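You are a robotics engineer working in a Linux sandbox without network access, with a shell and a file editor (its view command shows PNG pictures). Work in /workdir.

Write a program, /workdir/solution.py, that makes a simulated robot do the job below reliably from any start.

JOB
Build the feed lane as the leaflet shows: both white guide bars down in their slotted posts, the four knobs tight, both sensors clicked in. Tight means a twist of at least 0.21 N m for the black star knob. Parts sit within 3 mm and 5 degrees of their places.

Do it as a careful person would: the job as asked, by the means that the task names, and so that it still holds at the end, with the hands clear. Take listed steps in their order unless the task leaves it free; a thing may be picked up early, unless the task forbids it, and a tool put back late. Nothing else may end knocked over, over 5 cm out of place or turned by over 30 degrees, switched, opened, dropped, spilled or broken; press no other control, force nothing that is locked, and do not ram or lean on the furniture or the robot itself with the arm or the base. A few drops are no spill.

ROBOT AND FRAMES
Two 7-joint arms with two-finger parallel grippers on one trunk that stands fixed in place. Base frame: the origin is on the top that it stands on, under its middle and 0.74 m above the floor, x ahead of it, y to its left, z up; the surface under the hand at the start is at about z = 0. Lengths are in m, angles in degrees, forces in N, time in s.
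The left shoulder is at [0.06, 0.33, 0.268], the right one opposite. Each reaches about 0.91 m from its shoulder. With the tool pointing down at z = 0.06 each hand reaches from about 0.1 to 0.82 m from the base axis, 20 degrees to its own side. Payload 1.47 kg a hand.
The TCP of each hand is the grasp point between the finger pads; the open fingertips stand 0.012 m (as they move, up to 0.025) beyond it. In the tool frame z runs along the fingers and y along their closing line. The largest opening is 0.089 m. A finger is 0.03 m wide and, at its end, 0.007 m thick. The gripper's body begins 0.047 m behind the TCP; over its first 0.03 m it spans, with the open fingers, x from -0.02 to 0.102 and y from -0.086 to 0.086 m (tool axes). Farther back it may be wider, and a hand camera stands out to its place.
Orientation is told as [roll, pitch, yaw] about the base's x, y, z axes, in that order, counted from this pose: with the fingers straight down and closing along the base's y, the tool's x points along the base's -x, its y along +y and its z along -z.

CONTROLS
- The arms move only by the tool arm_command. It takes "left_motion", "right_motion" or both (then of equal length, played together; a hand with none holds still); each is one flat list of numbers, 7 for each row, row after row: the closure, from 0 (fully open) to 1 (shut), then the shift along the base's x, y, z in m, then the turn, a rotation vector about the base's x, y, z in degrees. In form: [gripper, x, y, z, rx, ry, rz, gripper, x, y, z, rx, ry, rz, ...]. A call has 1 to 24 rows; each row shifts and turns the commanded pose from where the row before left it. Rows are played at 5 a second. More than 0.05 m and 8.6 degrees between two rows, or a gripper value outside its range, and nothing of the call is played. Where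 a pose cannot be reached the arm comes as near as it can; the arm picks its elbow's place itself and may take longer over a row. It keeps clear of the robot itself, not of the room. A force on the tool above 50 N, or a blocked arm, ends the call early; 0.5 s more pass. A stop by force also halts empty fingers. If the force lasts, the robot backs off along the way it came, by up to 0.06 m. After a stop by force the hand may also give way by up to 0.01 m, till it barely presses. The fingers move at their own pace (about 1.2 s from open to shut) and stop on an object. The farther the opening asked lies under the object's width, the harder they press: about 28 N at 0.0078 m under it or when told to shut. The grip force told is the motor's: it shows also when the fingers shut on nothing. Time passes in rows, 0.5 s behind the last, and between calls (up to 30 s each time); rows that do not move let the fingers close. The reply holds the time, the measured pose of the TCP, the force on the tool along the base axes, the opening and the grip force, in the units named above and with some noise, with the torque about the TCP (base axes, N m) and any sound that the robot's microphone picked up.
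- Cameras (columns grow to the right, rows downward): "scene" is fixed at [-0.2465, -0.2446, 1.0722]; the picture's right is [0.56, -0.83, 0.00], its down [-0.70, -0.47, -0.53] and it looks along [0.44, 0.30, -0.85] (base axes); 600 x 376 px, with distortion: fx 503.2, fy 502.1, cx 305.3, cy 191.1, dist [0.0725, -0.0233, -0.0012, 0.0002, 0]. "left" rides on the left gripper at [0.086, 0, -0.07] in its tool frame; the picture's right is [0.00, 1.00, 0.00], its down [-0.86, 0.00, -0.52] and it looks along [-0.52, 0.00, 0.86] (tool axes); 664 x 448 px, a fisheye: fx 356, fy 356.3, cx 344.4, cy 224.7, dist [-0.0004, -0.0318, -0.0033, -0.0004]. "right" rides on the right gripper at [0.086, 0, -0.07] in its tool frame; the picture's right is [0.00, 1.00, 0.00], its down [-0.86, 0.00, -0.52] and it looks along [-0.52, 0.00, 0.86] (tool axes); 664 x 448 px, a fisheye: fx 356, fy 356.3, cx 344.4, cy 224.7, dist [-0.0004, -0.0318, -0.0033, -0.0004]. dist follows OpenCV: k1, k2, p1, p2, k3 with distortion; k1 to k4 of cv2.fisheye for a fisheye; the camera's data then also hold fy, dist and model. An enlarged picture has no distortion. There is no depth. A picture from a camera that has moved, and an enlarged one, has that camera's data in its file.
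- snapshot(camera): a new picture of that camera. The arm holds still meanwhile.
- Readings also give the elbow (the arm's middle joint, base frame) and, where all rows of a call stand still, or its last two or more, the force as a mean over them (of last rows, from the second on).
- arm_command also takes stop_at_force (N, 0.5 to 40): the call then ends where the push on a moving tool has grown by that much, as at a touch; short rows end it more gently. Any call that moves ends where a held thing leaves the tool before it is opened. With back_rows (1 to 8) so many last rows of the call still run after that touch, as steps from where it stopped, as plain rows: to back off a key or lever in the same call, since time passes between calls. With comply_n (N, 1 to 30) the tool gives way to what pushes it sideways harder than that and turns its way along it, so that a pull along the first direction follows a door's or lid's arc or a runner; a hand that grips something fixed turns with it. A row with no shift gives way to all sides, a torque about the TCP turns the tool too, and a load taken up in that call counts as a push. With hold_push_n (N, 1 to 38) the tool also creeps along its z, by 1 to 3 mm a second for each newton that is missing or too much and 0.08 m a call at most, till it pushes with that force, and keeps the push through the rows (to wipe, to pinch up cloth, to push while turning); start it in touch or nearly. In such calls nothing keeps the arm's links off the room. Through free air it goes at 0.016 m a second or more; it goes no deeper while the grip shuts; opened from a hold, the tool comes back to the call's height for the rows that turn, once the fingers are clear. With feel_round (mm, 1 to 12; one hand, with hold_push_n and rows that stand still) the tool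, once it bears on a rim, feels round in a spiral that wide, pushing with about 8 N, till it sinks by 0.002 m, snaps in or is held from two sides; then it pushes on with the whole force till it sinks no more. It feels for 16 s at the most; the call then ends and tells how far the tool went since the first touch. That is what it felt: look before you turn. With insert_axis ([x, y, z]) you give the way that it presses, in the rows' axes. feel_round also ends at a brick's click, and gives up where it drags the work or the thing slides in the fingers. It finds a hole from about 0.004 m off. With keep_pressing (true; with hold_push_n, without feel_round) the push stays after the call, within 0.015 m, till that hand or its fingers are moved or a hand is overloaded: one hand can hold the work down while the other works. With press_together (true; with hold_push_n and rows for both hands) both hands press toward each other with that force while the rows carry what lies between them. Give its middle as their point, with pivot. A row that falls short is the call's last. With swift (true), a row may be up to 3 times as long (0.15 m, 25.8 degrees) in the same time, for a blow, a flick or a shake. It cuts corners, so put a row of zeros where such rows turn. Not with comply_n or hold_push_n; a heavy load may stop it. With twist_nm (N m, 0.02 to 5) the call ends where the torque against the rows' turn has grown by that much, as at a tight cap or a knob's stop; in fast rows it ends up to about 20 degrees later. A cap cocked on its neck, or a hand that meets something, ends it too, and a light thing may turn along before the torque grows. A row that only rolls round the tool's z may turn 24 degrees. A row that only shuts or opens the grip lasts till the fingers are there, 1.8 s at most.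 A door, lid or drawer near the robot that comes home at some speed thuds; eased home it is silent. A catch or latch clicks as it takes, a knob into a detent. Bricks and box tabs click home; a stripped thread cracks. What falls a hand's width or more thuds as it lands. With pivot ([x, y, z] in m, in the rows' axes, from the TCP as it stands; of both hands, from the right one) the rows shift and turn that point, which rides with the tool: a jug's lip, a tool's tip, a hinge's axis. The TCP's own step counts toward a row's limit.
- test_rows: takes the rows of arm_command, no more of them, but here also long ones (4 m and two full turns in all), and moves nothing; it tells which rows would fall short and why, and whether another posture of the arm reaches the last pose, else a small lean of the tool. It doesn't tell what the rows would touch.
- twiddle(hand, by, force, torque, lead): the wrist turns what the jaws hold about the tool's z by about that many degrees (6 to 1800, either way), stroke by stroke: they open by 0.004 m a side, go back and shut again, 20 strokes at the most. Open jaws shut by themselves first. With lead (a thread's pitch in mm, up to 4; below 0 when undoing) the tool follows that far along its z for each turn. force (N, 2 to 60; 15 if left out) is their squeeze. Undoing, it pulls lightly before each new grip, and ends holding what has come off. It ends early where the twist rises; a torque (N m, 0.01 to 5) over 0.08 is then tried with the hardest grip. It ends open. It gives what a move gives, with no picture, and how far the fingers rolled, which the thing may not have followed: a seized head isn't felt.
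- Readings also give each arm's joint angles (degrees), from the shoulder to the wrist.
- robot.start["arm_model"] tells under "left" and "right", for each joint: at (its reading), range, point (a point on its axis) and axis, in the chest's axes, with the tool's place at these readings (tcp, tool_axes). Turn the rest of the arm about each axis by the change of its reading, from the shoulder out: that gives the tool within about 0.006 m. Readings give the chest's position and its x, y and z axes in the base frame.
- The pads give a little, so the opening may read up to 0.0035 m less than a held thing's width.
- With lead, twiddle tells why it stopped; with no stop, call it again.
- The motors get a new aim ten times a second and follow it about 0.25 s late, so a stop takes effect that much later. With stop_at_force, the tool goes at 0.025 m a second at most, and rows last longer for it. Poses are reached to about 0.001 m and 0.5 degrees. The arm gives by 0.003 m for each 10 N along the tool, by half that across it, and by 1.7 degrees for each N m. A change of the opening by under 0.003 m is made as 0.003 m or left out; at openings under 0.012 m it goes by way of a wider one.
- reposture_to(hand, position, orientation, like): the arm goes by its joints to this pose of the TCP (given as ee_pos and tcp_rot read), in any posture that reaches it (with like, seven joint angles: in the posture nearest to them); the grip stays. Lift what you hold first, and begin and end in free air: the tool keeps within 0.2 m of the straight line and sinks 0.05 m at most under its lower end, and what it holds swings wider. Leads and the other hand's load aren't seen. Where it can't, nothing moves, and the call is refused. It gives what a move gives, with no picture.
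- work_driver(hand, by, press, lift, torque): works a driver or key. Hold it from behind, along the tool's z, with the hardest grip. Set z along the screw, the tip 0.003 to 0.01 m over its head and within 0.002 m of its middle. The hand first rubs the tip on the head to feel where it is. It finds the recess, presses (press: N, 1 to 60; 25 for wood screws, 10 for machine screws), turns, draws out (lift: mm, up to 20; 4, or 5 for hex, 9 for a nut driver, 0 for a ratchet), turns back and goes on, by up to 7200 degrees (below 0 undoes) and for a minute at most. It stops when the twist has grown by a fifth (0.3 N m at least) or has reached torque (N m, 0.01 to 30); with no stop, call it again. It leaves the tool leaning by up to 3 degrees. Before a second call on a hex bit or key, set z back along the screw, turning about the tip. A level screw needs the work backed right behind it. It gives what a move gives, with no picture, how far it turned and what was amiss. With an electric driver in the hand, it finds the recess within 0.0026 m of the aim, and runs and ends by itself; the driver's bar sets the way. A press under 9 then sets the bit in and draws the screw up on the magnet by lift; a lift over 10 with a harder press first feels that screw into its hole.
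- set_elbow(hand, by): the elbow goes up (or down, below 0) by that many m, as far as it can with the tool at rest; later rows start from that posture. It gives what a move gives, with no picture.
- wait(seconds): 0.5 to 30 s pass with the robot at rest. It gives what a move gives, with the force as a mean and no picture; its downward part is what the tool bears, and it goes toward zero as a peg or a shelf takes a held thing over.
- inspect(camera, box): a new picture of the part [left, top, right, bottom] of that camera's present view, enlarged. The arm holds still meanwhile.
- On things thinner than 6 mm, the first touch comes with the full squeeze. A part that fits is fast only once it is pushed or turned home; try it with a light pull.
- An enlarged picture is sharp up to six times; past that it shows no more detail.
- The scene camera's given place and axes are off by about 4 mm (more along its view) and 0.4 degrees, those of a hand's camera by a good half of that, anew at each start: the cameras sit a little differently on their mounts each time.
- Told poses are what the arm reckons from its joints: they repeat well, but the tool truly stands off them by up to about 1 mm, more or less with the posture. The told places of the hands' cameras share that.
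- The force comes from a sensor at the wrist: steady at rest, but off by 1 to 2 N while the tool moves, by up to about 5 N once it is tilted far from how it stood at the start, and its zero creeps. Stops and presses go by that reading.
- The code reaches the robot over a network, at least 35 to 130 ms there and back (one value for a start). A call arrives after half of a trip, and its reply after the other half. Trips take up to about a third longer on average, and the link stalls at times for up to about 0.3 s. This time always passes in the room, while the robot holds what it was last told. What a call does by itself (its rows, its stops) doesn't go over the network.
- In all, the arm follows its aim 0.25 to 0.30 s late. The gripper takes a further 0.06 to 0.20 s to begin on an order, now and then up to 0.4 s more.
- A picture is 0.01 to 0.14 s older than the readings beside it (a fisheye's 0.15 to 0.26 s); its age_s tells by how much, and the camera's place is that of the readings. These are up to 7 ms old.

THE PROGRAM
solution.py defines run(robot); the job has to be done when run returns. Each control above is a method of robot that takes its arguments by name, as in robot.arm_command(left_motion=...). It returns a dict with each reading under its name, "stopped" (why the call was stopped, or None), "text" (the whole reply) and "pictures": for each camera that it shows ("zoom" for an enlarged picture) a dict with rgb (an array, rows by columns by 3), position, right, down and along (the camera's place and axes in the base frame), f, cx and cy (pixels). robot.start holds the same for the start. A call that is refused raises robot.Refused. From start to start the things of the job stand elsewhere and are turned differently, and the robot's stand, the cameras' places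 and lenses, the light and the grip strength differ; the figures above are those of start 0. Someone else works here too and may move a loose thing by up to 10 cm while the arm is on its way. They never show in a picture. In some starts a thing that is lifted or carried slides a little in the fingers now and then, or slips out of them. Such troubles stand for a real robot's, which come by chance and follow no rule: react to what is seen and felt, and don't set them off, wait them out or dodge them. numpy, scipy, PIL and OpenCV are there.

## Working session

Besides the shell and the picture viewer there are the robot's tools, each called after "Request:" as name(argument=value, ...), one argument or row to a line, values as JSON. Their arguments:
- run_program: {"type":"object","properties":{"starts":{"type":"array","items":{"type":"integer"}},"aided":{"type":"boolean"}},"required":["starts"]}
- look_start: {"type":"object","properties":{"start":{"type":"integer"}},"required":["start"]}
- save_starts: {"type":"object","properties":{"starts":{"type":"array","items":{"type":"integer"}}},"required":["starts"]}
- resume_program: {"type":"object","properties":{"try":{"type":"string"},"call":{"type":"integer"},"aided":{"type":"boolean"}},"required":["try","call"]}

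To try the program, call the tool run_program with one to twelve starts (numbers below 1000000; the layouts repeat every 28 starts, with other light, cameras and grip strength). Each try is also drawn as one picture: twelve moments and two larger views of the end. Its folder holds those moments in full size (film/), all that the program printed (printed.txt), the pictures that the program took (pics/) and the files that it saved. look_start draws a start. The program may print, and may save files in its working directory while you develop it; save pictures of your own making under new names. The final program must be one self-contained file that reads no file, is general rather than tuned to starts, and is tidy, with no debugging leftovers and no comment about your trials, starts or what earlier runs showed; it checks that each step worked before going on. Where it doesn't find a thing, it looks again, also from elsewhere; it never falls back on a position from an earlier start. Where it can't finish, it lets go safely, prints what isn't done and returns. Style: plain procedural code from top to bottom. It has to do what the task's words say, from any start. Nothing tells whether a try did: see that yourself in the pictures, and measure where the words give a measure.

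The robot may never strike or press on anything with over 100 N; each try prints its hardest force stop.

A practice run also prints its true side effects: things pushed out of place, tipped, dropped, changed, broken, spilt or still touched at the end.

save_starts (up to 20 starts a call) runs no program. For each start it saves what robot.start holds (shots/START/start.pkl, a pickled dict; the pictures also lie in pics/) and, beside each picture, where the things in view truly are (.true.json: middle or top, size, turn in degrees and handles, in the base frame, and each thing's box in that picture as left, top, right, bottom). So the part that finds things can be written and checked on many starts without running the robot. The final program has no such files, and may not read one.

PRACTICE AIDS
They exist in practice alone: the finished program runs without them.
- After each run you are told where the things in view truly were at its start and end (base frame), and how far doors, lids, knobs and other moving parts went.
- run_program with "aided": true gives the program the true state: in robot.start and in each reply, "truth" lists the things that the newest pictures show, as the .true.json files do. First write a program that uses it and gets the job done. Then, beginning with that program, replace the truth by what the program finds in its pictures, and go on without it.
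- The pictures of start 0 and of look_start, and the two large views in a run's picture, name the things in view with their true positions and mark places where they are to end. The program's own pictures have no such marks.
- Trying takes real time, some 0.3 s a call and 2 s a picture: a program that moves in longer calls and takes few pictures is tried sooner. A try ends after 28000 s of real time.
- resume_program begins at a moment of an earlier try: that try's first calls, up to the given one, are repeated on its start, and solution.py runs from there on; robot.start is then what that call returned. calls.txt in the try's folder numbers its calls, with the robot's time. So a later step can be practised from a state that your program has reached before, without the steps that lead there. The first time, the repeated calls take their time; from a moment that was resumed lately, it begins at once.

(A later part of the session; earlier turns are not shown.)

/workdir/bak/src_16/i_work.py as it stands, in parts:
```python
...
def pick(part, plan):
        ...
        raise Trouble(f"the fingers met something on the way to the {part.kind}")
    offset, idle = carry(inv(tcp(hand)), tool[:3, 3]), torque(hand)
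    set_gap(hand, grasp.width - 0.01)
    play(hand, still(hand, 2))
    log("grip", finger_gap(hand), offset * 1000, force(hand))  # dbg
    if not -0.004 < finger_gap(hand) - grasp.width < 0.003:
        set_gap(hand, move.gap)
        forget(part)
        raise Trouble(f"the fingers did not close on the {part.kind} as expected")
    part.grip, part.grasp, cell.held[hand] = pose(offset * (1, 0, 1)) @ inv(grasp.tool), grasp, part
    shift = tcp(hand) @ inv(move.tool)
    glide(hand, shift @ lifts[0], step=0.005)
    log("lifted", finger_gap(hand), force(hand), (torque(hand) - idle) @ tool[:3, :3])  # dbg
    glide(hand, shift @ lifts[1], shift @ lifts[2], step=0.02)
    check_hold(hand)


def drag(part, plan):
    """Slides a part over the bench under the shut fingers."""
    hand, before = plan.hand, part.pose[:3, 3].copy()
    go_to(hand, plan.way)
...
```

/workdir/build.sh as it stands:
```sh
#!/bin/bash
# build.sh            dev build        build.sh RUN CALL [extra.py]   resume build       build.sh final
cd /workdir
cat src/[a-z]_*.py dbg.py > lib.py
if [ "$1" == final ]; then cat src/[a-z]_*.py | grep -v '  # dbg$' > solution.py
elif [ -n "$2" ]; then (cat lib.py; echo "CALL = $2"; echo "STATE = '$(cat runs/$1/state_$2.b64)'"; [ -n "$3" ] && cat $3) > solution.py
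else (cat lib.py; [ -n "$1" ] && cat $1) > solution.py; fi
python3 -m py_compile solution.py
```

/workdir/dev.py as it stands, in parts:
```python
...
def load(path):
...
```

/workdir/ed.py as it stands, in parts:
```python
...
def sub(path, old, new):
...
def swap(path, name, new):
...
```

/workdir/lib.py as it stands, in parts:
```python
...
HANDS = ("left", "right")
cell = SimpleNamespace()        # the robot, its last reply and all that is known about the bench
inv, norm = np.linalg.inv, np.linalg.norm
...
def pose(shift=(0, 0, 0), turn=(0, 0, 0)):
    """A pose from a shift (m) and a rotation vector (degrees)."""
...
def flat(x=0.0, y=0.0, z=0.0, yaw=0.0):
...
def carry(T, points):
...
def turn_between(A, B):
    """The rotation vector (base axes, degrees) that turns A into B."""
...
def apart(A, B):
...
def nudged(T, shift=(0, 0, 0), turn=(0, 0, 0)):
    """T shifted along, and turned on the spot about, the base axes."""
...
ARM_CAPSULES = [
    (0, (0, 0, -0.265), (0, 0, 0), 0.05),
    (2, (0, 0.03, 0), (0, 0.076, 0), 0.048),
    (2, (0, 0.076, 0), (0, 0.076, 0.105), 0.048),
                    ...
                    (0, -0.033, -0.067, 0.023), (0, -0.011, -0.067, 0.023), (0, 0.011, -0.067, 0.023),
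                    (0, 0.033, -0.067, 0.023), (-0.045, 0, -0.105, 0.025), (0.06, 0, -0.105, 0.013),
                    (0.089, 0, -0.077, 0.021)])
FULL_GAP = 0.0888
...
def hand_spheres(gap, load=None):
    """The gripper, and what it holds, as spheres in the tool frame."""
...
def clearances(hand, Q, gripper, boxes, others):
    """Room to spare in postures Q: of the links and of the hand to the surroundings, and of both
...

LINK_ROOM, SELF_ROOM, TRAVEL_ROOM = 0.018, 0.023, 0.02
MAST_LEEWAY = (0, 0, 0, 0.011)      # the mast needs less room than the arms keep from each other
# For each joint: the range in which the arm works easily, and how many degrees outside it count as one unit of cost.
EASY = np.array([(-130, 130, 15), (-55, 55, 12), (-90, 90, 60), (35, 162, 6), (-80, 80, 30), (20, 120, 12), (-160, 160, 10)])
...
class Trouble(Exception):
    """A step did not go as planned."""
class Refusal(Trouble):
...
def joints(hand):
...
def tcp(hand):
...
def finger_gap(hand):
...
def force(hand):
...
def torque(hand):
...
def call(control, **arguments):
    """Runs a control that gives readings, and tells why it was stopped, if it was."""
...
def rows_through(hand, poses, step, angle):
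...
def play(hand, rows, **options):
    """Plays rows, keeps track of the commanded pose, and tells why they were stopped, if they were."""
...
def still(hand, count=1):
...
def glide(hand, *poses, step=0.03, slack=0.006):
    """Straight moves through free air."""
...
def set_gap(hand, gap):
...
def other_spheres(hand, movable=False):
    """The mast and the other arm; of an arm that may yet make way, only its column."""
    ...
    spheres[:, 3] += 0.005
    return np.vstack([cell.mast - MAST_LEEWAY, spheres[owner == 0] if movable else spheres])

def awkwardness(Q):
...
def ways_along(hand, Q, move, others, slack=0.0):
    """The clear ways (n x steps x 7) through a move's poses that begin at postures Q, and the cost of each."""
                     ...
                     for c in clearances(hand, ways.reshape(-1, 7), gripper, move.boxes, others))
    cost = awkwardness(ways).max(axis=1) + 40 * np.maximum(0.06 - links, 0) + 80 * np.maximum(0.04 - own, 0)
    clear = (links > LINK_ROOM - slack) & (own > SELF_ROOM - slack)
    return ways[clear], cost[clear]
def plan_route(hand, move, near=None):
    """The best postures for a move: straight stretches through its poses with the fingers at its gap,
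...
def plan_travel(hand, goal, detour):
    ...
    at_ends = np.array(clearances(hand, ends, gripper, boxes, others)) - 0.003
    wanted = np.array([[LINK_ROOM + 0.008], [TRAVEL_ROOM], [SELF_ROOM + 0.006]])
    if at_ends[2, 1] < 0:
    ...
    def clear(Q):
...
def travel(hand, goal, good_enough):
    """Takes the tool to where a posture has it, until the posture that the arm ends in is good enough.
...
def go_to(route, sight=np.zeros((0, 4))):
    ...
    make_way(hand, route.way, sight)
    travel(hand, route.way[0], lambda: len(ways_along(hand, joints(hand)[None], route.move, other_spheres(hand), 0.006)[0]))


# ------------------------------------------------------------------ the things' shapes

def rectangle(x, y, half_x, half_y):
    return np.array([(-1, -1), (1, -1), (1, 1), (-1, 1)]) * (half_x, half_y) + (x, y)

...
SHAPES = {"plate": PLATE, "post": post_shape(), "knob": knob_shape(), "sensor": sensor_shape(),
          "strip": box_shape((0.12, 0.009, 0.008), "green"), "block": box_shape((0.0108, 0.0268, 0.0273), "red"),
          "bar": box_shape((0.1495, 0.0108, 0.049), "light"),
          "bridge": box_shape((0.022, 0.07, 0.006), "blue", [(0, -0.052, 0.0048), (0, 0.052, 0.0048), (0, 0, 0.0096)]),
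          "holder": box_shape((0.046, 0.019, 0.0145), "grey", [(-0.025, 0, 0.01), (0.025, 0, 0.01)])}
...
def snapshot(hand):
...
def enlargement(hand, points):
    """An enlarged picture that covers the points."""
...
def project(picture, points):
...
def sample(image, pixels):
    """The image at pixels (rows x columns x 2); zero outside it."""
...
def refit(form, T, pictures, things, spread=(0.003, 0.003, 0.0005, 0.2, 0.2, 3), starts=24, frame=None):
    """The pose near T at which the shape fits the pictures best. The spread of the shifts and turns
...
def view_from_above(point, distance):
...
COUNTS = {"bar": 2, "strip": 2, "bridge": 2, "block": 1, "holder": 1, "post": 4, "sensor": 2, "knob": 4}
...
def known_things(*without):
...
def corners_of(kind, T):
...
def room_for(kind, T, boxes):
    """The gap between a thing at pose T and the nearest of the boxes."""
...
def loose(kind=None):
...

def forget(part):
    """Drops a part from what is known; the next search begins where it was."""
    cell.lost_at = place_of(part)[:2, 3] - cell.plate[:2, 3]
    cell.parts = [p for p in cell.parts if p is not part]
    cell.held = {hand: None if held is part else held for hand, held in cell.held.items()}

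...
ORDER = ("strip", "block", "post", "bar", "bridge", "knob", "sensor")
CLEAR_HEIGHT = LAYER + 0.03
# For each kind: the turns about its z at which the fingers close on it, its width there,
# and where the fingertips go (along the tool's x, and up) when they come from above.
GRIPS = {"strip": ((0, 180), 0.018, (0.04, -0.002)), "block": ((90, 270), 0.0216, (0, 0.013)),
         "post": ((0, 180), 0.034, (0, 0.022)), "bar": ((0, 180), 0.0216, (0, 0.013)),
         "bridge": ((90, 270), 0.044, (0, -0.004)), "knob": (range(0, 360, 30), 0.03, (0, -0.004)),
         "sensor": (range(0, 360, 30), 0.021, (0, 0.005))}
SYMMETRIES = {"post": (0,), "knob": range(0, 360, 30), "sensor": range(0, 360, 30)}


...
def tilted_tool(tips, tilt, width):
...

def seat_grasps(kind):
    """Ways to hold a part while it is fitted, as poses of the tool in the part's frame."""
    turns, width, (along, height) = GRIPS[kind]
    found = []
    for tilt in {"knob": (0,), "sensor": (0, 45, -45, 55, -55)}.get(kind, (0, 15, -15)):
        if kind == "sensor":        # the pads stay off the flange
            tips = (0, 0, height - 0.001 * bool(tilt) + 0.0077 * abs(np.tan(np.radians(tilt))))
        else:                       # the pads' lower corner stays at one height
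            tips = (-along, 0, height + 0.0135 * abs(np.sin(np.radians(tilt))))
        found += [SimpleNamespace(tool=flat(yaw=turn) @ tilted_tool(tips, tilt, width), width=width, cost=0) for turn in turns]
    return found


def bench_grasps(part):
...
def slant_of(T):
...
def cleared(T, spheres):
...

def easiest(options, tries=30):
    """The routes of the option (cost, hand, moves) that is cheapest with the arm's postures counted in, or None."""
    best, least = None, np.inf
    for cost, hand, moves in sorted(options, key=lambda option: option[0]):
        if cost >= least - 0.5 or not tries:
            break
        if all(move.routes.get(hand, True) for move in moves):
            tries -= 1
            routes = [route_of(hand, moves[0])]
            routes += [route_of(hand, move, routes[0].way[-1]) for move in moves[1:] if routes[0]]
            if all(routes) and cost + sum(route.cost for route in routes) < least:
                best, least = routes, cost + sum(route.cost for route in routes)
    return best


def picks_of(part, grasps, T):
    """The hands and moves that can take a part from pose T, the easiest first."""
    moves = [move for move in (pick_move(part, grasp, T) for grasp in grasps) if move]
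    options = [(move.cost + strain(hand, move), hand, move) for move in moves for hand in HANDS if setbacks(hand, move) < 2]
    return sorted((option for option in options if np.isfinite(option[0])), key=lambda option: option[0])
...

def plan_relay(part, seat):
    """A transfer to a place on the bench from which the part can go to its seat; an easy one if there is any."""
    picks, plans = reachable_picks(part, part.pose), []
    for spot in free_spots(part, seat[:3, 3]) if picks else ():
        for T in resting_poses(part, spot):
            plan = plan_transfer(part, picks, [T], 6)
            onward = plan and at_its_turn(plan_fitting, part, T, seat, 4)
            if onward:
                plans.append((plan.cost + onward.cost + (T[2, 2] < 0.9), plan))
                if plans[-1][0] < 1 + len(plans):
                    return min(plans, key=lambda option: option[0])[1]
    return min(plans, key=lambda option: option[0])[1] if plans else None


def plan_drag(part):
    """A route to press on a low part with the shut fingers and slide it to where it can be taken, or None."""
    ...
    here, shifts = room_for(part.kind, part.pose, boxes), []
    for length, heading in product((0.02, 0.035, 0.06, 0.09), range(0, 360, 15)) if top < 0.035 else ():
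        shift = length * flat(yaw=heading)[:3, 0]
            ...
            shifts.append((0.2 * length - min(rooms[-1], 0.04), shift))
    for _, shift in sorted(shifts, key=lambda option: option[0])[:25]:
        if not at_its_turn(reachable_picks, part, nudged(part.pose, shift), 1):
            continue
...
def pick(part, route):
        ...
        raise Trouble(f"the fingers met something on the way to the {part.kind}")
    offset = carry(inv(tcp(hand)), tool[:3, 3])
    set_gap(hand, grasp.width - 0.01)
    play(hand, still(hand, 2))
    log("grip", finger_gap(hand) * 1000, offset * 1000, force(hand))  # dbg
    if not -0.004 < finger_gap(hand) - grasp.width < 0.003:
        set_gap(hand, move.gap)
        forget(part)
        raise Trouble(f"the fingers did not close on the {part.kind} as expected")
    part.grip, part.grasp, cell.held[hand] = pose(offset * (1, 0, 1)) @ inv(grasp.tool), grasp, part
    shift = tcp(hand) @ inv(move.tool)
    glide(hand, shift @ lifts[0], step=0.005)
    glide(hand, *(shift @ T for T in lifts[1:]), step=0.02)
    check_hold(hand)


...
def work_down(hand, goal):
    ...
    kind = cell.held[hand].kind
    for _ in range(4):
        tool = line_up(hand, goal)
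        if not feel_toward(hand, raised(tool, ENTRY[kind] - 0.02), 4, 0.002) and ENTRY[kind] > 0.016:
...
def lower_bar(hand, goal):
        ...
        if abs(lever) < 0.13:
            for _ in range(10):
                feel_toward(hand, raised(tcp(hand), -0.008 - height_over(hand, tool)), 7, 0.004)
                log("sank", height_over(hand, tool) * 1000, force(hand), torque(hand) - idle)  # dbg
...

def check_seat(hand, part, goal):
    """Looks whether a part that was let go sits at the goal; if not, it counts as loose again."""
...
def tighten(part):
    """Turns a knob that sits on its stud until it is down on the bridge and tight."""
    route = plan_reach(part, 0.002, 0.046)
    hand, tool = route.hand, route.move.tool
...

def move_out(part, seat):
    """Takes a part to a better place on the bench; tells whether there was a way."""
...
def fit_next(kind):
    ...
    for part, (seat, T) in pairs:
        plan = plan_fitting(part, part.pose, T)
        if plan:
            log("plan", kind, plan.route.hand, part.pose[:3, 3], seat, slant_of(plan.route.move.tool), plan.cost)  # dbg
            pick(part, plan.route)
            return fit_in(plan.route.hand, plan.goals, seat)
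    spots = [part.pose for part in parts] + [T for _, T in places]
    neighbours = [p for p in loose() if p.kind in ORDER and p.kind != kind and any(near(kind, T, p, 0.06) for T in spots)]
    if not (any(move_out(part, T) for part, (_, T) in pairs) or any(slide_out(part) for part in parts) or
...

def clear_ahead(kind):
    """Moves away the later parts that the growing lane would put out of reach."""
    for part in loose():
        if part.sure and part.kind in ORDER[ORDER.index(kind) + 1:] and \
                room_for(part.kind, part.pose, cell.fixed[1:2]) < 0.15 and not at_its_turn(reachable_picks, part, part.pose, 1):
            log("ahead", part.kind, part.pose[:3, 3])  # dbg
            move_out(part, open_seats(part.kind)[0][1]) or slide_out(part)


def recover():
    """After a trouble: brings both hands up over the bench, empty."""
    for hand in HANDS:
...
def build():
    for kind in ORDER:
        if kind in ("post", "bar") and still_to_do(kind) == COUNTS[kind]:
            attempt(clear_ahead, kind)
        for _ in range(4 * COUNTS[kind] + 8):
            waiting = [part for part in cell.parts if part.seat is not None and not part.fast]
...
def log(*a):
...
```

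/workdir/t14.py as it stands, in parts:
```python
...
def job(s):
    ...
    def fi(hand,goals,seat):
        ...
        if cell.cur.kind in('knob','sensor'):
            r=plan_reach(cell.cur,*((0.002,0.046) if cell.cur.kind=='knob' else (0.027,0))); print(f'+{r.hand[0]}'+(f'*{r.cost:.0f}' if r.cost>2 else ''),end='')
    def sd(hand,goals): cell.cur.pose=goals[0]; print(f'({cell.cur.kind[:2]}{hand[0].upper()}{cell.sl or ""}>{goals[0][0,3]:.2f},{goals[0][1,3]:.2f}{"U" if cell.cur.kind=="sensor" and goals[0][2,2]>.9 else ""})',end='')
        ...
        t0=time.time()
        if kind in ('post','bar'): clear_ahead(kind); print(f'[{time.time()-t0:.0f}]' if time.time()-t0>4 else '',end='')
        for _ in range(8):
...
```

```bash
cd /workdir; python3 - <<'E'
import pickle, numpy as np
C=pickle.load(open('runs/017_start4/calls.pkl','rb'))
T=[c for c in C if c[1]=='test_rows']; print(T[0][3]); 
L=pickle.load(open('runs/016_start4/selflog.pkl','rb')); print({t[:90] for l in L for t in l[6] if 'fall short' not in t})
C=pickle.load(open('runs/016_start4/calls.pkl','rb')); print([c[3] for c in C if c[1]=='test_rows' and len(c[3])<3][:2])
# torque change over the first lift
for s in (0,3,8,10):
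    C=pickle.load(open(f'runs/017_start{s}/calls.pkl','rb'))
    out=[]
    for i,(n,name,a,r) in enumerate(C):
        if name=='arm_command' and a.get('stop_at_force')==5 and i+3<len(C) and C[i+3][1]=='arm_command':
            h='left' if 'left_motion' in a else 'right'
            if r[h+'_finger_force']<5 and C[i+3][3].get(h+'_finger_force',0)>10:
                r2=C[i+3][3]; df=np.subtract(r2[h+'_wrist_force'],r[h+'_wrist_force']); dt=np.subtract(r2[h+'_torque'],r[h+'_torque'])
                out.append(f"{r2[h+'_finger_gap']*1000:.0f}:{df[2]:.1f}/{np.linalg.norm(dt[:2]):.2f}")
    print(s,*out)
print([c[3] for c in C if c[1]=='twiddle'][2].keys())
E
cat ed.py
```

```text
{'stopped': None, 'right hand would fall short': "row 8, 9, 10, 11, 12, 13, 14, 15, 16, 17, 18, 19, 20, 21, 22, 23, 24 (row 8: the arm would meet the robot's body; short by 0.004 m and 0.0 degrees; no clear posture reaches the last pose from here)"}
{'every row is in reach'}
[{'stopped': None, 'left hand would fall short': 'row 14, 15, 16, 17, 18, 19, 20, 21, 22, 23, 24 (row 14: the arm would meet the other arm; short by 0.004 m and 0.0 degrees; no clear posture reaches the last pose from here)'}, {'stopped': None, 'left hand would fall short': 'row 14, 15, 16, 17, 18, 19, 20, 21, 22, 23, 24 (row 14: the arm would meet the other arm; short by 0.004 m and 0.0 degrees; no clear posture reaches the last pose from here)'}]
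0 18:-0.8/0.01 18:-1.0/0.05 18:-0.5/0.05 22:-1.2/0.07 34:-2.9/0.04 34:-2.9/0.04 34:-3.0/0.04 34:-4.6/0.14 34:-2.7/0.06 34:-3.1/0.08 22:-7.4/0.05 22:-7.2/0.05 44:-2.3/0.04 44:-2.1/0.02 28:-0.2/0.03 28:-0.4/0.04 28:-0.5/0.04 28:-0.4/0.04 32:-0.4/0.04 21:-0.5/0.02 21:-0.5/0.04
3 18:-0.6/0.02 18:-0.6/0.08 22:-0.5/0.01 34:-2.9/0.01 34:-2.8/0.01 34:-3.0/0.02 34:-2.8/0.04 22:-7.3/0.01 22:-7.7/0.06 44:-2.2/0.06 44:-2.1/0.01 28:-0.6/0.02 31:-0.2/0.04 32:-0.2/0.05 31:-0.7/0.02 21:-0.5/0.01 54:-0.5/0.01 21:-0.8/0.02
8 18:-1.0/0.05 18:-1.1/0.01 22:-1.0/0.06 22:-0.8/0.05 34:-2.8/0.04 34:-2.7/0.08 34:-3.1/0.03 34:-2.7/0.03 22:-7.7/0.04 22:-7.5/0.03 44:-1.8/0.03 44:-1.9/0.04 31:-0.3/0.04 28:-0.5/0.02 28:-0.3/0.04 32:-0.5/0.02 31:-0.5/0.03 30:-0.3/0.02 21:-0.4/0.02 21:-0.6/0.04
10 18:-0.9/0.08 18:-1.4/0.08 22:-1.1/0.06 34:-3.2/0.08 34:-2.9/0.07 34:-2.9/0.06 34:-2.5/0.03 22:-7.2/0.10 22:-7.5/0.05 44:-1.6/0.04 44:-1.2/0.07 32:-0.2/0.08 32:0.1/0.05 32:-0.7/0.03 31:-0.6/0.03 21:-0.6/0.02 26:-0.6/0.04 21:-0.3/0.07
dict_keys(['stopped', 'clock', 'left_ee_pos', 'left_tcp_rot', 'left_wrist_force', 'left_mean force', 'left_torque', 'left_finger_gap', 'left_finger_force', 'left_joint angles', 'left_elbow', 'right_ee_pos', 'right_tcp_rot', 'right_wrist_force', 'right_mean force', 'right_torque', 'right_finger_gap', 'right_finger_force', 'right_joint angles', 'right_elbow', 'chest position', 'chest axes', 'fingers rolled', 'strokes'])
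import re
def sub(path, old, new):
    path='/workdir/src/'+path+'.py'; s=open(path).read(); assert s.count(old)==1, (path, old[:60], s.count(old)); open(path,'w').write(s.replace(old,new))
def swap(path, name, new):
    path='/workdir/src/'+path+'.py'; s=open(path).read(); m=re.search(r'^def '+name+r'\([^\n]*\n(?:(?:[ \t][^\n]*)?\n)*', s, re.M); assert m,(path,name)
    tail='\n\n' if m.end()<len(s) else ''
    open(path,'w').write(s[:m.start()]+(new.strip('\n')+'\n'+tail if new else '')+s[m.end():])
```

```bash
cd /workdir; cat > p1.py <<'E'
from ed import *
sub('b_arm','(-0.045, 0, -0.105, 0.025)','(-0.038, 0, -0.105, 0.025)')
sub('b_arm','    (0, (0, 0, -0.265), (0, 0, 0), 0.05),\n','    (0, (0, 0, -0.265), (0, 0, -0.13), 0.059),\n    (0, (0, 0, -0.13), (0, 0, 0), 0.05),\n')
sub('c_move','''LINK_ROOM, SELF_ROOM, TRAVEL_ROOM = 0.018, 0.023, 0.02
MAST_LEEWAY = (0, 0, 0, 0.011)      # the mast needs less room than the arms keep from each other
''','''LINK_ROOM, SELF_ROOM, TRAVEL_ROOM = 0.018, 0.012, 0.02
''')
sub('c_move','cell.mast - MAST_LEEWAY','cell.mast')
sub('h_plan','cell.mast - MAST_LEEWAY','cell.mast')
sub('c_move','80 * np.maximum(0.04 - own, 0)','12 * np.maximum(1 - own / 0.045, 0) ** 2')
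sub('c_move','[SELF_ROOM + 0.006]','[SELF_ROOM + 0.017]')
sub('c_move','(own > SELF_ROOM - slack)','(own > SELF_ROOM - slack / 2)')
sub('c_move','''    travel(hand, route.way[0], lambda: len(ways_along(hand, joints(hand)[None], route.move, other_spheres(hand), 0.006)[0]))
''','''    travel(hand, route.way[0], lambda: len(ways_along(hand, joints(hand)[None], route.move, other_spheres(hand), 0.006)[0]))
    rows = rows_through(hand, route.move.poses[1:], 0.12, 45)
    verdict = rows and cell.robot.test_rows(**{hand + "_motion": np.ravel(rows).tolist()})["text"]
    if verdict and "fall short" in verdict:
        log("TEST", joints(hand), route.move.tool[:3, 3], verdict)  # dbg
        raise Trouble("the arm cannot make the planned move")
''')
sub('h_plan','''# For each kind: the turns about its z at which the fingers close on it, its width there,
# and where the fingertips go (along the tool's x, and up) when they come from above.
GRIPS = {"strip": ((0, 180), 0.018, (0.04, -0.002)), "block": ((90, 270), 0.0216, (0, 0.013)),
         "post": ((0, 180), 0.034, (0, 0.022)), "bar": ((0, 180), 0.0216, (0, 0.013)),
         "bridge": ((90, 270), 0.044, (0, -0.004)), "knob": (range(0, 360, 30), 0.03, (0, -0.004)),
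         "sensor": (range(0, 360, 30), 0.021, (0, 0.005))}
SYMMETRIES = {"post": (0,), "knob": range(0, 360, 30), "sensor": range(0, 360, 30)}
''','''ALL_ROUND = range(0, 360, 30)
SYMMETRIES = {"post": (0,), "knob": ALL_ROUND, "sensor": ALL_ROUND}
# Ways to hold a part for fitting: its kind, the turns about its z at which the fingers close on it, its width there,
# the tool's tilts, where the fingertips go (along the tool's x, and up), and a cost.
GRIPS = [("strip", (0, 180), 0.018, (0, 15, -15), (0.04, -0.002), 0),
         ("block", (90, 270), 0.0216, (0, 15, -15), (0, 0.013), 0),
         ("post", (0, 180), 0.034, (0, 15, -15, 30, -30), (0, 0.022), 0),
         ("post", (90, 270), 0.04, (15, -15, 30, -30), (0, 0.022), 2),      # a tilted pad spans the slot
         ("bar", (0, 180), 0.0216, (0, 15, -15), (0, 0.013), 0),
         ("bridge", (90, 270), 0.044, (0, 15, -15), (0, -0.004), 0),
         ("knob", ALL_ROUND, 0.03, (0,), (0, -0.004), 0),
         ("sensor", ALL_ROUND, 0.021, (0, 45, -45, 55, -55), (0, 0.005), 0)]
''')
swap('h_plan','seat_grasps','''
def seat_grasps(kind):
    """Ways to hold a part while it is fitted, as poses of the tool in the part's frame."""
    found = []
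    for _, turns, width, tilts, (along, height), cost in (grip for grip in GRIPS if grip[0] == kind):
        for tilt, turn in product(tilts, turns):
            if kind == "sensor":        # the pads stay off the flange
                tips = (0, 0, height - 0.001 * bool(tilt) + 0.0077 * abs(np.tan(np.radians(tilt))))
            else:                       # the pads' lower corner stays at one height
                tips = (-along, 0, height + 0.0135 * abs(np.sin(np.radians(tilt))))
            found.append(SimpleNamespace(tool=flat(yaw=turn) @ tilted_tool(tips, tilt, width), width=width, cost=cost))
    return found
''')
swap('h_plan','plan_reach','''
def plan_reach(part, height, gap, roll=0):
    """A route that takes the fingertips straight down on a fitted part, to a height over its middle,
    with room to roll that far each way."""
    options = []
    for yaw in range(0, 360, 15):
        tool = part.pose @ flat(yaw=yaw) @ tilted_tool((0, 0, height), 0, gap)
        poses = [cleared(tool, hand_spheres(gap)), tool, tool @ flat(yaw=roll), tool @ flat(yaw=-roll)]
        move = SimpleNamespace(poses=poses, tool=tool, gap=gap, boxes=near_boxes(part, tool), routes={})
        options += [(strain(hand, move) + apart(tcp(hand), tool)[0] + apart(tcp(hand), tool)[1] / 200, hand, (move,))
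                    for hand in HANDS]
    routes = easiest(options)
    if not routes:
        cell.setbacks = []
        raise Trouble(f"the {part.kind} cannot be reached on its seat")
    return routes[0]
''')
sub('i_work','route = plan_reach(part, 0.002, 0.046)','route = plan_reach(part, 0.002, 0.043, 25)')
sub('i_work','    for _ in range(4):\n        stopped = call("twiddle"','    for _ in range(10):\n        stopped = call("twiddle"')
sub('i_work','''    offset = carry(inv(tcp(hand)), tool[:3, 3])
    set_gap(hand, grasp.width - 0.01)
    play(hand, still(hand, 2))
    log("grip", finger_gap(hand) * 1000, offset * 1000, force(hand))  # dbg
    if not -0.004 < finger_gap(hand) - grasp.width < 0.003:
        set_gap(hand, move.gap)
        forget(part)
        raise Trouble(f"the fingers did not close on the {part.kind} as expected")
    part.grip, part.grasp, cell.held[hand] = pose(offset * (1, 0, 1)) @ inv(grasp.tool), grasp, part
    shift = tcp(hand) @ inv(move.tool)
    glide(hand, shift @ lifts[0], step=0.005)
    glide(hand, *(shift @ T for T in lifts[1:]), step=0.02)
    check_hold(hand)
''','''    offset, idle = carry(inv(tcp(hand)), tool[:3, 3]), torque(hand)
    set_gap(hand, grasp.width - 0.01)
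    play(hand, still(hand, 2))
    log("grip", finger_gap(hand) * 1000, offset * 1000, force(hand))  # dbg
    if not -0.004 < finger_gap(hand) - grasp.width < 0.003:
        forget(part)
        raise Trouble(f"the fingers did not close on the {part.kind} as expected")
    if part.kind in ("strip", "block", "bridge"):       # long things may have been moved lengthwise in the meantime
        locate(part, [snapshot(hand)], 0.001)
    part.grip, part.grasp, cell.held[hand] = pose(offset * (1, 0, 1)) @ inv(grasp.tool), grasp, part
    shift = tcp(hand) @ inv(move.tool)
    glide(hand, shift @ lifts[0], step=0.005)
    if part.kind == "bar" and norm(torque(hand) - idle) > 0.2:
        glide(hand, shift @ move.tool, step=0.005)
        forget(part)
        raise Trouble("the bar was not taken by its middle")
    glide(hand, *(shift @ T for T in lifts[1:]), step=0.02)
    check_hold(hand)
''')
sub('i_work','''            forget(part)
        rise(hand)
        if cell.held[hand]:''','''            forget(part)
        if not cell.held[hand] and finger_gap(hand) > (1 - cell.closure[hand]) * FULL_GAP + 0.002:
            set_gap(hand, finger_gap(hand) + 0.009)
        rise(hand)
        if cell.held[hand]:''')
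swap('i_work','check_seat','''
def is_green(picture, points):
    red, green, blue = np.log(sample(picture.rgb, project(picture, points)[None])[0] + 4).T
    return np.median(green - (red + blue) / 2) > 0.25


def check_seat(hand, part, goal):
    """Looks whether a part that was let go sits at the goal; if not, it counts as loose again."""
    corners = corners_of(part.kind, goal)
    views = [[snapshot(hand), enlargement(hand, corners)]]
    if part.kind == "strip":        # its height shows only from the side
        aside = view_from_above(goal[:3, 3] + (0.13, 0, 0), 0.27) or view_from_above(goal[:3, 3] - (0.13, 0, 0), 0.27)
        views += [[aside, enlargement(aside.hand, corners)]] if aside else []
    for view in views:
        back = inv(measure_base(part.kind, view, goal[:3, 3]))
        for picture in view:
            picture.pose, picture.fingers = back @ picture.pose, [(form, back @ T) for form, T in picture.fingers]
    pictures = sum(views, [])
    fit = refit(SHAPES[part.kind], goal, pictures, known_things(part), (0.001, 0.001, 0.003, 1, 1, 0.5), 60)
    shift, angle = fit.pose[:3, 3] - goal[:3, 3], apart(goal, fit.pose)[1]
    log("seat", part.kind, shift * 1000, turn_between(goal, fit.pose), fit.support, fit.doubt[:3] * 1000)  # dbg
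    keep(pictures, "after", part.kind, fit.pose)  # dbg
    ends = [carry(fit.pose, [(side * x, 0, 0.008) for x in (0.112, 0.114, 0.116)]) for side in (1, -1)]
    # An empty groove has much the same edges as a strip.
    if fit.support < 0.25 or part.kind == "strip" and not all(any(is_green(p, end) for p in pictures) for end in ends):
        forget(part)
        raise Trouble(f"the {part.kind} is not on its seat")
    if norm(shift[:2]) > 0.003 or shift[2] > SEATED[part.kind] + 0.0005 or angle > 5:
        part.pose = fit.pose
        raise Trouble(f"the {part.kind} does not sit right")
''')
E
python3 p1.py && ./build.sh && sed -i 's/(0.002,0.046)/(0.002,0.043,25)/' t14.py && (OMP_NUM_THREADS=1 python3 t14.py 2 13 0 1 4 5 6 > o1.txt 2>&1 & OMP_NUM_THREADS=1 python3 t14.py 3 7 8 9 10 11 12 > o2.txt 2>&1; wait; cat o1.txt o2.txt)
```

```text
2 stL stL blR poR poR30 poL poL baR baL brR15 brL knR+r[6] knR+r*10[6] knL+l knL+l seR36+r*2 (seR15>0.39,0.05)[6] seL45+l 
13 stR stR blR AHEAD sensor [9]poR15 poR15 poR poL*2 AHEAD sensor [8]baR15 baR brR brR knR+r*3[8] knR+r knR+l knL+l seR36+r !! no sensor can be reached [array([ 0.17 , -0.319,  0.013])]  
0 stR stL blL [4]poR*3 poR poL30 poL baR baL15 brR brL15 knR+r knL*10+l*9 knL+l (knR30*6>0.30,-0.08)[9] knR+r seR36+r seL36+l*2 
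1 stR stR (blL>0.45,-0.10)[4] blR [6]poR poR30*3 poL [5]baR baL brR brL knR+r knR*10+r*3[6] knR+l seR36*8+r seR+l 
4 stL stR (blL>0.45,-0.14) blR poR15 poR poL poR15 baR15 baR brR brR15*6 knR+r[7] knR+r knR+l knL+l (seR>0.45,-0.14) seL35+l (seR>0.45,-0.14)[5] seR45+r 
5 stR stR blR*2 [4]poR poL poR baR baL brR brL knR+r knL*3+r*3[9] knL+l knL+l seR36+r seR45+l 
6 stR <drag stR0*0 [0.018 0.03 ]> stL blR poR poR15 poL poL baR baL brR15*2 brL knR+r knR+r*2[10] knL+l (knR15>0.30,0.04)[5] knR+l seR36+r seR36*5+l 
3 stR stL blL [6]poL poL poL15 poL30 [5]baL baL15 brR brL15 knL+l knR+l knL+l[6] knL+l*9[6] seL36+l (seL>0.39,0.12) seL35+l*2 
7 stR stR blR AHEAD sensor <drag seR40*2 [-0.035  0.   ]>[5]poR15 poR poR poR baR15 baR15 brR brL knR+r*2[8] knR*3+r[4] knR+l knL+l seR41+l (seR30*2>0.45,-0.14)[7] seR35+r 
8 stR stL (blL>0.45,-0.13) blR poR poR15 poL baR baL brR brL knR*4+r*3[5] knL+l (knR30*3>0.45,-0.13)[4] knR+r 
9 stL (blR15*4>0.45,-0.04)[6] blR [7]poR poR poL poL [6]baR1 baL brR brL*16 knL+r knL+r knL*4+l knL+r[8] seR36*9+r seL36*6+l 
10 stL blL [4]poR poL poL15 poL baR baL brR brL knR+r[5] knR+r knR+r[5] knL+l[5] seR46*3+r (seL>0.45,0.06)[7] seL45+l 
11 stR stR blR poR15 poR15 poR*2 poL baR baR brR brL knR+r*3[10] knR+r knL+l knL+l seR36+r seR+l 
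12 stR <drag stR0*0 [ 0.03  -0.052]> stR blR AHEAD knob (knL*3>0.45,-0.07)[11]poL poL poR poR15 baR baL brR brL knR+r knR+l[8] knL*2+l[7] knL+l (seR30>0.45,-0.07U)[8] seL+l (seR*2>0.45,-0.07)[13] seR35+r 
```

```bash
cd /workdir; cat > p2.py <<'E'
from ed import *
sub('h_plan','if not at_its_turn(reachable_picks, part, nudged(part.pose, shift), 1):','if not reachable_picks(part, nudged(part.pose, shift), 1):')
sub('h_plan','(0.02, 0.035, 0.06, 0.09)','(0.02, 0.035, 0.06, 0.09, 0.12)')
sub('h_plan','option[0])[:25]:','option[0])[:40]:')
swap('h_plan','plan_relay','''
def plan_relay(part, seat):
    """A transfer to a place on the bench from which the part can go to its seat; its cost counts both ways."""
    picks, plans = reachable_picks(part, part.pose), []
    for spot in free_spots(part, seat[:3, 3]) if picks else ():
        for T in resting_poses(part, spot):
            plan = plan_transfer(part, picks, [T], 6)
            onward = plan and at_its_turn(plan_fitting, part, T, seat, 4)
            if onward:
                plan.cost += onward.cost + (T[2, 2] < 0.9)
                plans.append(plan)
                if min(p.cost for p in plans) < 1 + len(plans):
                    return min(plans, key=lambda p: p.cost)
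    return min(plans, key=lambda p: p.cost, default=None)
''')
swap('i_work','move_out','''
def move_out(part, seat, most_cost=np.inf):
    """Takes a part to a better place on the bench; tells whether there was a way."""
    plan = plan_relay(part, seat)
    if not plan or plan.cost > most_cost:
        return False
    log("relay", part.kind, plan.route.hand, part.pose[:3, 3], plan.goals[0][:3, 3], slant_of(plan.route.move.tool), plan.cost)  # dbg
    pick(part, plan.route)
    set_down(plan.route.hand, plan.goals)
    return True
''')
sub('i_work','''        plan = plan_fitting(part, part.pose, T)
        if plan:
''','''        plan = plan_fitting(part, part.pose, T)
        if plan and plan.route.cost > 4 and move_out(part, T, plan.cost - 3):
            return
        if plan:
''')
sub('i_work','''            return fit_in(plan.route.hand, plan.goals, seat)
''','''            fit_in(plan.route.hand, plan.goals, seat)
            return
''')
swap('i_work','clear_ahead','''
def clear_ahead(kind):
    """Moves away a later part that the growing lane would put out of reach; tells whether all is clear."""
    for part in loose():
        if part.sure and part.kind in ORDER[ORDER.index(kind) + 1:] and \\
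                room_for(part.kind, part.pose, cell.fixed[1:2]) < 0.15 and not at_its_turn(reachable_picks, part, part.pose, 1):
            log("ahead", part.kind, part.pose[:3, 3])  # dbg
            if move_out(part, open_seats(part.kind)[0][1]) or slide_out(part):
                return False
    return True
''')
sub('i_work','''        if kind in ("post", "bar") and still_to_do(kind) == COUNTS[kind]:
            attempt(clear_ahead, kind)
''','''        for _ in range(8 if kind in ("post", "bar") else 0):
            if attempt(clear_ahead, kind):
                break
''')
E
python3 p2.py && ./build.sh && sed -i "s/if kind in ('post','bar'): clear_ahead(kind);/if kind in ('post','bar'): any(clear_ahead(kind) for _ in range(8));/" t14.py && (OMP_NUM_THREADS=1 python3 t14.py 13 0 1 > o1.txt 2>&1 & OMP_NUM_THREADS=1 python3 t14.py 7 9 4 > o2.txt 2>&1; wait; cat o1.txt o2.txt)
```

```text
13 stR stR blR AHEAD sensor <drag seR40*9 [-0.01   0.017]>AHEAD sensor (seR35*4>0.45,-0.10U)[40]poR15 poR15 poR poL*2 [7]baR15 baR brR brR knR+r*3[10] knR+r knR+l knL+l seR36+r seR+l 
0 stR stL blL [6]poR*3 poR poL30 poL [5]baR baL15 brR brL15 knR+r (knL15*3>0.39,0.13)[28] knL+l*9[7] knL+l[7] (knR30*6>0.30,-0.08)[10] knR+r seR36+r seL36+l*2 
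1 stR stR (blL>0.45,-0.10)[5] blR [7]poR poR30*3 poL [6]baR baL brR brL knR+r (knR15*2>0.45,-0.10)[19] knR+r*3[10] knR+l (seR>0.45,-0.10)[15] seR+r[7] seR45+l 
7 stR stR blR AHEAD sensor <drag seR40*2 [-0.035  0.   ]>[10]poR15 poR poR poR baR15 baR15 brR brL knR+r*2[9] knR*3+r[5] knR+l knL+l seR41+l (seR30*2>0.45,-0.14)[10] seR35+r 
9 stL (blR15*4>0.45,-0.04)[7] blR [9]poR poR poL poL [7]baR1 baL brR brL*16[28] knL+r knL+r (knR15>0.45,0.06)[9] knL+l knL+r[9] (seR*2>0.45,-0.04)[14] seR46*6+r[30] seR45+l 
4 stL stR (blL>0.45,-0.14) blR [4]poR15 poR poL poR15 baR15 baR brR brR15*6[10] knR+r[9] knR+r knR+l knL+l (seR>0.45,-0.14) seL35+l (seR>0.45,-0.14)[7] seR45+r 
```

```bash
cd /workdir; cat > p3.py <<'E'
from ed import *
swap('h_plan','reachable_picks','''
def reachable_picks(part, T):
    """Yields a few different picks that can be made of a part that rests, as it does now, at pose T."""
    counts = {}
    for option in picks_of(part, seat_grasps(part.kind) + bench_grasps(part), T)[:160]:
        _, hand, move = option
        sort = hand, T[2, 2] < 0.9 and move.grasp.tool[2, 2] < -0.4
        if counts.get(sort, 0) < 3 and route_of(hand, move):
            counts[sort] = counts.get(sort, 0) + 1 / max(route_of(hand, move).cost - 1, 1)
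            yield option


def can_take(part, T):
    return any(reachable_picks(part, T))
''')
sub('h_plan','picks, plans = reachable_picks(part, part.pose), []','picks, plans = list(reachable_picks(part, part.pose)), []')
sub('h_plan','if not reachable_picks(part, nudged(part.pose, shift), 1):','if not can_take(part, nudged(part.pose, shift)):')
sub('i_work','not at_its_turn(reachable_picks, part, part.pose, 1)','not at_its_turn(can_take, part, part.pose)')
sub('h_plan','plan = plan_transfer(part, picks, [T], 6)','plan = plan_transfer(part, picks, [T], 10)')
E
python3 p3.py && ./build.sh && (OMP_NUM_THREADS=1 python3 t14.py 13 0 > o1.txt 2>&1 & OMP_NUM_THREADS=1 python3 t14.py 9 4 > o2.txt 2>&1; wait; cat o1.txt o2.txt); cp -r src bak/src_18
```

```text
13 stR stR blR AHEAD sensor <drag seR40*9 [-0.01   0.017]>AHEAD sensor (seR35*4>0.45,-0.10)[39]poR15 poR15 poR poL*2 [5]baR15 baR brR brR knR+r*3[10] knR+r knR+l knL+l seR36+r seR35+l 
0 stR stL blL [5]poR*3 poR poL30 poL [4]baR baL15 brR brL15 knR+r (knL15*3>0.39,0.22)[43] knL+l*9[7] knL+l[6] (knR30*6>0.30,-0.08)[10] knR+r seR36+r seL36+l*2 
9 stL (blR15*4>0.45,-0.04)[8] blR [7]poR poR poL poL [6]baR1 baL brR brL*16[56] knL+r knL+r (knR15>0.45,0.06)[11] knL+l knL+r[9] (seR*2>0.45,-0.04)[17] seR46*6+r[33] seR45+l 
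4 stL stR (blL>0.45,-0.14) blR poR15 poR poL poR15 baR15 baR brR brR15*6[19] knR+r[9] knR+r knR+l knL+l (seR>0.45,-0.14) seL35+l (seR>0.45,-0.14)[8] seR45+r 
```

```bash
cd /workdir; cat > t22.py <<'E'
from t14 import *
layout(9)
part=[p for p in cell.parts if p.kind=='bridge' and p.pose[0,3]<.2][0]
cell.parts=[p for p in cell.parts if p.kind in('bridge','knob','sensor','holder')]
print(part.pose)
for c,h,m in picks_of(part,seat_grasps('bridge')+bench_grasps(part),part.pose)[:60:2]:
    r=plan_route(h,m)
    if r:
        cl=np.min(clearances(h,r.way,hand_spheres(m.gap),m.boxes,other_spheres(h,True)),axis=1)
        print(h,round(slant_of(m.tool)),m.tool[:3,2], round(c,1), round(r.cost,1), cl, awkwardness(r.way).max().round(1), r.way[len(r.way)//2].round())
    else: print(h,round(slant_of(m.tool)),None)
E
OMP_NUM_THREADS=1 python3 t22.py
```

```text
[[ 0.345 -0.939 -0.     0.106]
 [ 0.939  0.345  0.     0.461]
 [ 0.    -0.     1.     0.006]
 [ 0.     0.     0.     1.   ]]
left 0 [ 0. -0. -1.] 2.7 17.0 [0.142 0.003 0.014] 11.3 [  33.   19. -122.  170. -140.  -26. -147.]
left 15 [ 0.243 -0.089 -0.966] 2.8 15.2 [0.14  0.003 0.016] 10.3 [ -3. -36. -77. 167. 139. -31. 120.]
left 15 [-0.243  0.089 -0.966] 3.0 15.5 [0.14  0.003 0.015] 10.3 [-21.   1. -12. 164. 153. -27. -27.]
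left 0 None
left 15 [ 0.243 -0.089 -0.966] 3.8 15.4 [0.14  0.004 0.016] 10.3 [ -97.    1.  -11.  164. -153.  -27.   26.]
left 15 [-0.243  0.089 -0.966] 4.0 15.6 [0.14  0.004 0.015] 10.3 [-17.   0. -15. 165. 153. -27. -27.]
left 30 [ 0.469 -0.173 -0.866] 4.1 11.1 [0.126 0.005 0.015] 5.6 [-62. -84. -99. 178. -68.  82. -88.]
left 30 [ 0.469 -0.173 -0.866] 4.1 11.0 [0.068 0.005 0.017] 6.5 [ -64. -102. -104.  175.  -75.   99.  -84.]
left 45 [ 0.664 -0.244 -0.707] 4.1 4.7 [0.1   0.005 0.023] 1.7 [ -51.  -44.  -93.  170.  -25.   57. -123.]
left 0 [-0.  0. -1.] 4.2 18.6 [0.143 0.004 0.014] 13.1 [   9.   54. -105.  177. -107.  -55.   -7.]
left 15 [ 0.243 -0.089 -0.966] 4.2 15.6 [0.14  0.005 0.015] 10.3 [ -8. -37. -75. 166. 141. -34. -64.]
left 30 [-0.469  0.173 -0.866] 4.3 18.3 [0.125 0.004 0.016] 13.3 [  51.   71.  -93.  162. -127.  -56.   62.]
left 0 [ 0. -0. -1.] 4.3 17.0 [0.143 0.004 0.014] 11.3 [  33.   22. -120.  171. -136.  -28. -149.]
left 15 [-0.243  0.089 -0.966] 4.3 15.2 [0.14  0.004 0.016] 10.3 [-15.   1. -17. 164. 154. -27. -27.]
left 30 [-0.469  0.173 -0.866] 4.5 15.7 [0.118 0.005 0.016] 10.6 [  4.  17. -23. 156. 158. -34. -19.]
left 45 [-0.664  0.244 -0.707] 4.6 5.9 [0.086 0.005 0.02 ] 2.3 [-21.  -8.   1. 170. -32.  59. 167.]
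left 15 [ 0.243 -0.089 -0.966] 4.9 17.1 [0.14  0.004 0.015] 11.6 [  28.   -0. -134.  165. -153.  -26.   28.]
left 15 None
left 30 [ 0.469 -0.173 -0.866] 5.1 11.8 [0.083 0.004 0.015] 6.6 [ -64.  -97. -104.  178.  -74.   94.  -84.]
left 30 [-0.469  0.173 -0.866] 5.3 15.7 [0.126 0.004 0.016] 10.7 [ 11.  18. -32. 157. 160. -32. -23.]
left 45 [ 0.664 -0.244 -0.707] 5.7 7.0 [0.1   0.005 0.016] 2.0 [ -52.  -39.  -88.  173.  -19.   54. -127.]
left 60 [ 0.813 -0.299 -0.5  ] 6.0 3.2 [0.064 0.004 0.024] 0.5 [ -34.  -47. -113.  161.  -19.   63. -131.]
left 60 [-0.813  0.299 -0.5  ] 6.6 3.8 [0.05  0.004 0.025] 1.0 [ 21.  13. -31. 160. -24.  65. 169.]
left 60 [ 0.813 -0.299 -0.5  ] 7.4 4.4 [0.064 0.004 0.02 ] 0.7 [ -32.  -43. -113.  162.  -14.   60. -135.]
```

```bash
cd /workdir; cat > p4.py <<'E'
from ed import *
swap('h_plan','easiest','''
def easiest(options, tries=30):
    """The routes of the option (cost, hand, moves) that is cheapest with the arm's postures counted in, or None."""
    def least_cost(option):
        cost, hand, moves = option
        return cost + sum(getattr(move.routes[hand], "cost", np.inf) for move in moves if hand in move.routes)

    best, least = None, np.inf
    for _ in range(min(tries, len(options))):
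        options = sorted(options, key=least_cost)
        _, hand, moves = option = options.pop(0)
        if least_cost(option) >= least - 0.5:
            break
        routes = [route_of(hand, moves[0])]
        routes += [route_of(hand, move, routes[0].way[-1]) for move in moves[1:] if routes[0]]
        if least_cost(option) < least:
            best, least = routes, least_cost(option)
    return best
''')
E
python3 p4.py && ./build.sh && (OMP_NUM_THREADS=1 python3 t14.py 13 0 1 > o1.txt 2>&1 & OMP_NUM_THREADS=1 python3 t14.py 9 4 2 > o2.txt 2>&1; wait; cat o1.txt o2.txt)
```

```text
13 stR stR blR AHEAD sensor <drag seR40*9 [-0.01   0.017]>AHEAD sensor (seR35*4>0.45,-0.10)[35]poR15 poR15 poR poL*2 [6]baR15 baR brR brR knR+r*3[10] knR+r knR+l knL+l seR36+r seR35+l 
0 stR stL blL [5]poR*3 poR poL30 poL [5]baR baL15 brR brL15 knR+r (knL15*3>0.39,0.13)[26] knL+l*9[8] knL+l[6] (knR30*6>0.30,-0.08)[8] knR+r seR36+r seL36+l*2 
1 stR stR (blL>0.45,-0.10)[5] blR [7]poR poR30*3 poL [6]baR baL brR brL knR+r (knR15*2>0.45,-0.10)[19] knR+r*3[10] knR+l (seR>0.45,-0.10)[13] seR+r[8] seR35+l 
9 stL (blR15*4>0.45,-0.04)[4] blR [7]poR poR poL poL [6]baR1 baL brR (brL45*5>0.45,0.15)[11] brL knL+r knL+r (knR15>0.45,0.06)[7] knL+l knL+r[10] (seR*3>0.45,-0.04)[13] seR46*6+r[25] seR45+l 
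4 stL stR (blL>0.45,-0.14) blR poR15 poR poL poR15 baR15 baR brR brR15*6[11] knR+r[9] knR+r knR+l knL+l (seR>0.45,-0.14) seL45+l (seR>0.45,-0.14)[6] seR45+r 
2 stL stL blR poR poR30 poL poL baR baL brR15 brL knR+r[7] knR+r*10[8] knL+l knL+l[5] seR36+r*2 (seR15>0.39,0.05)[6] seL45+l 
```

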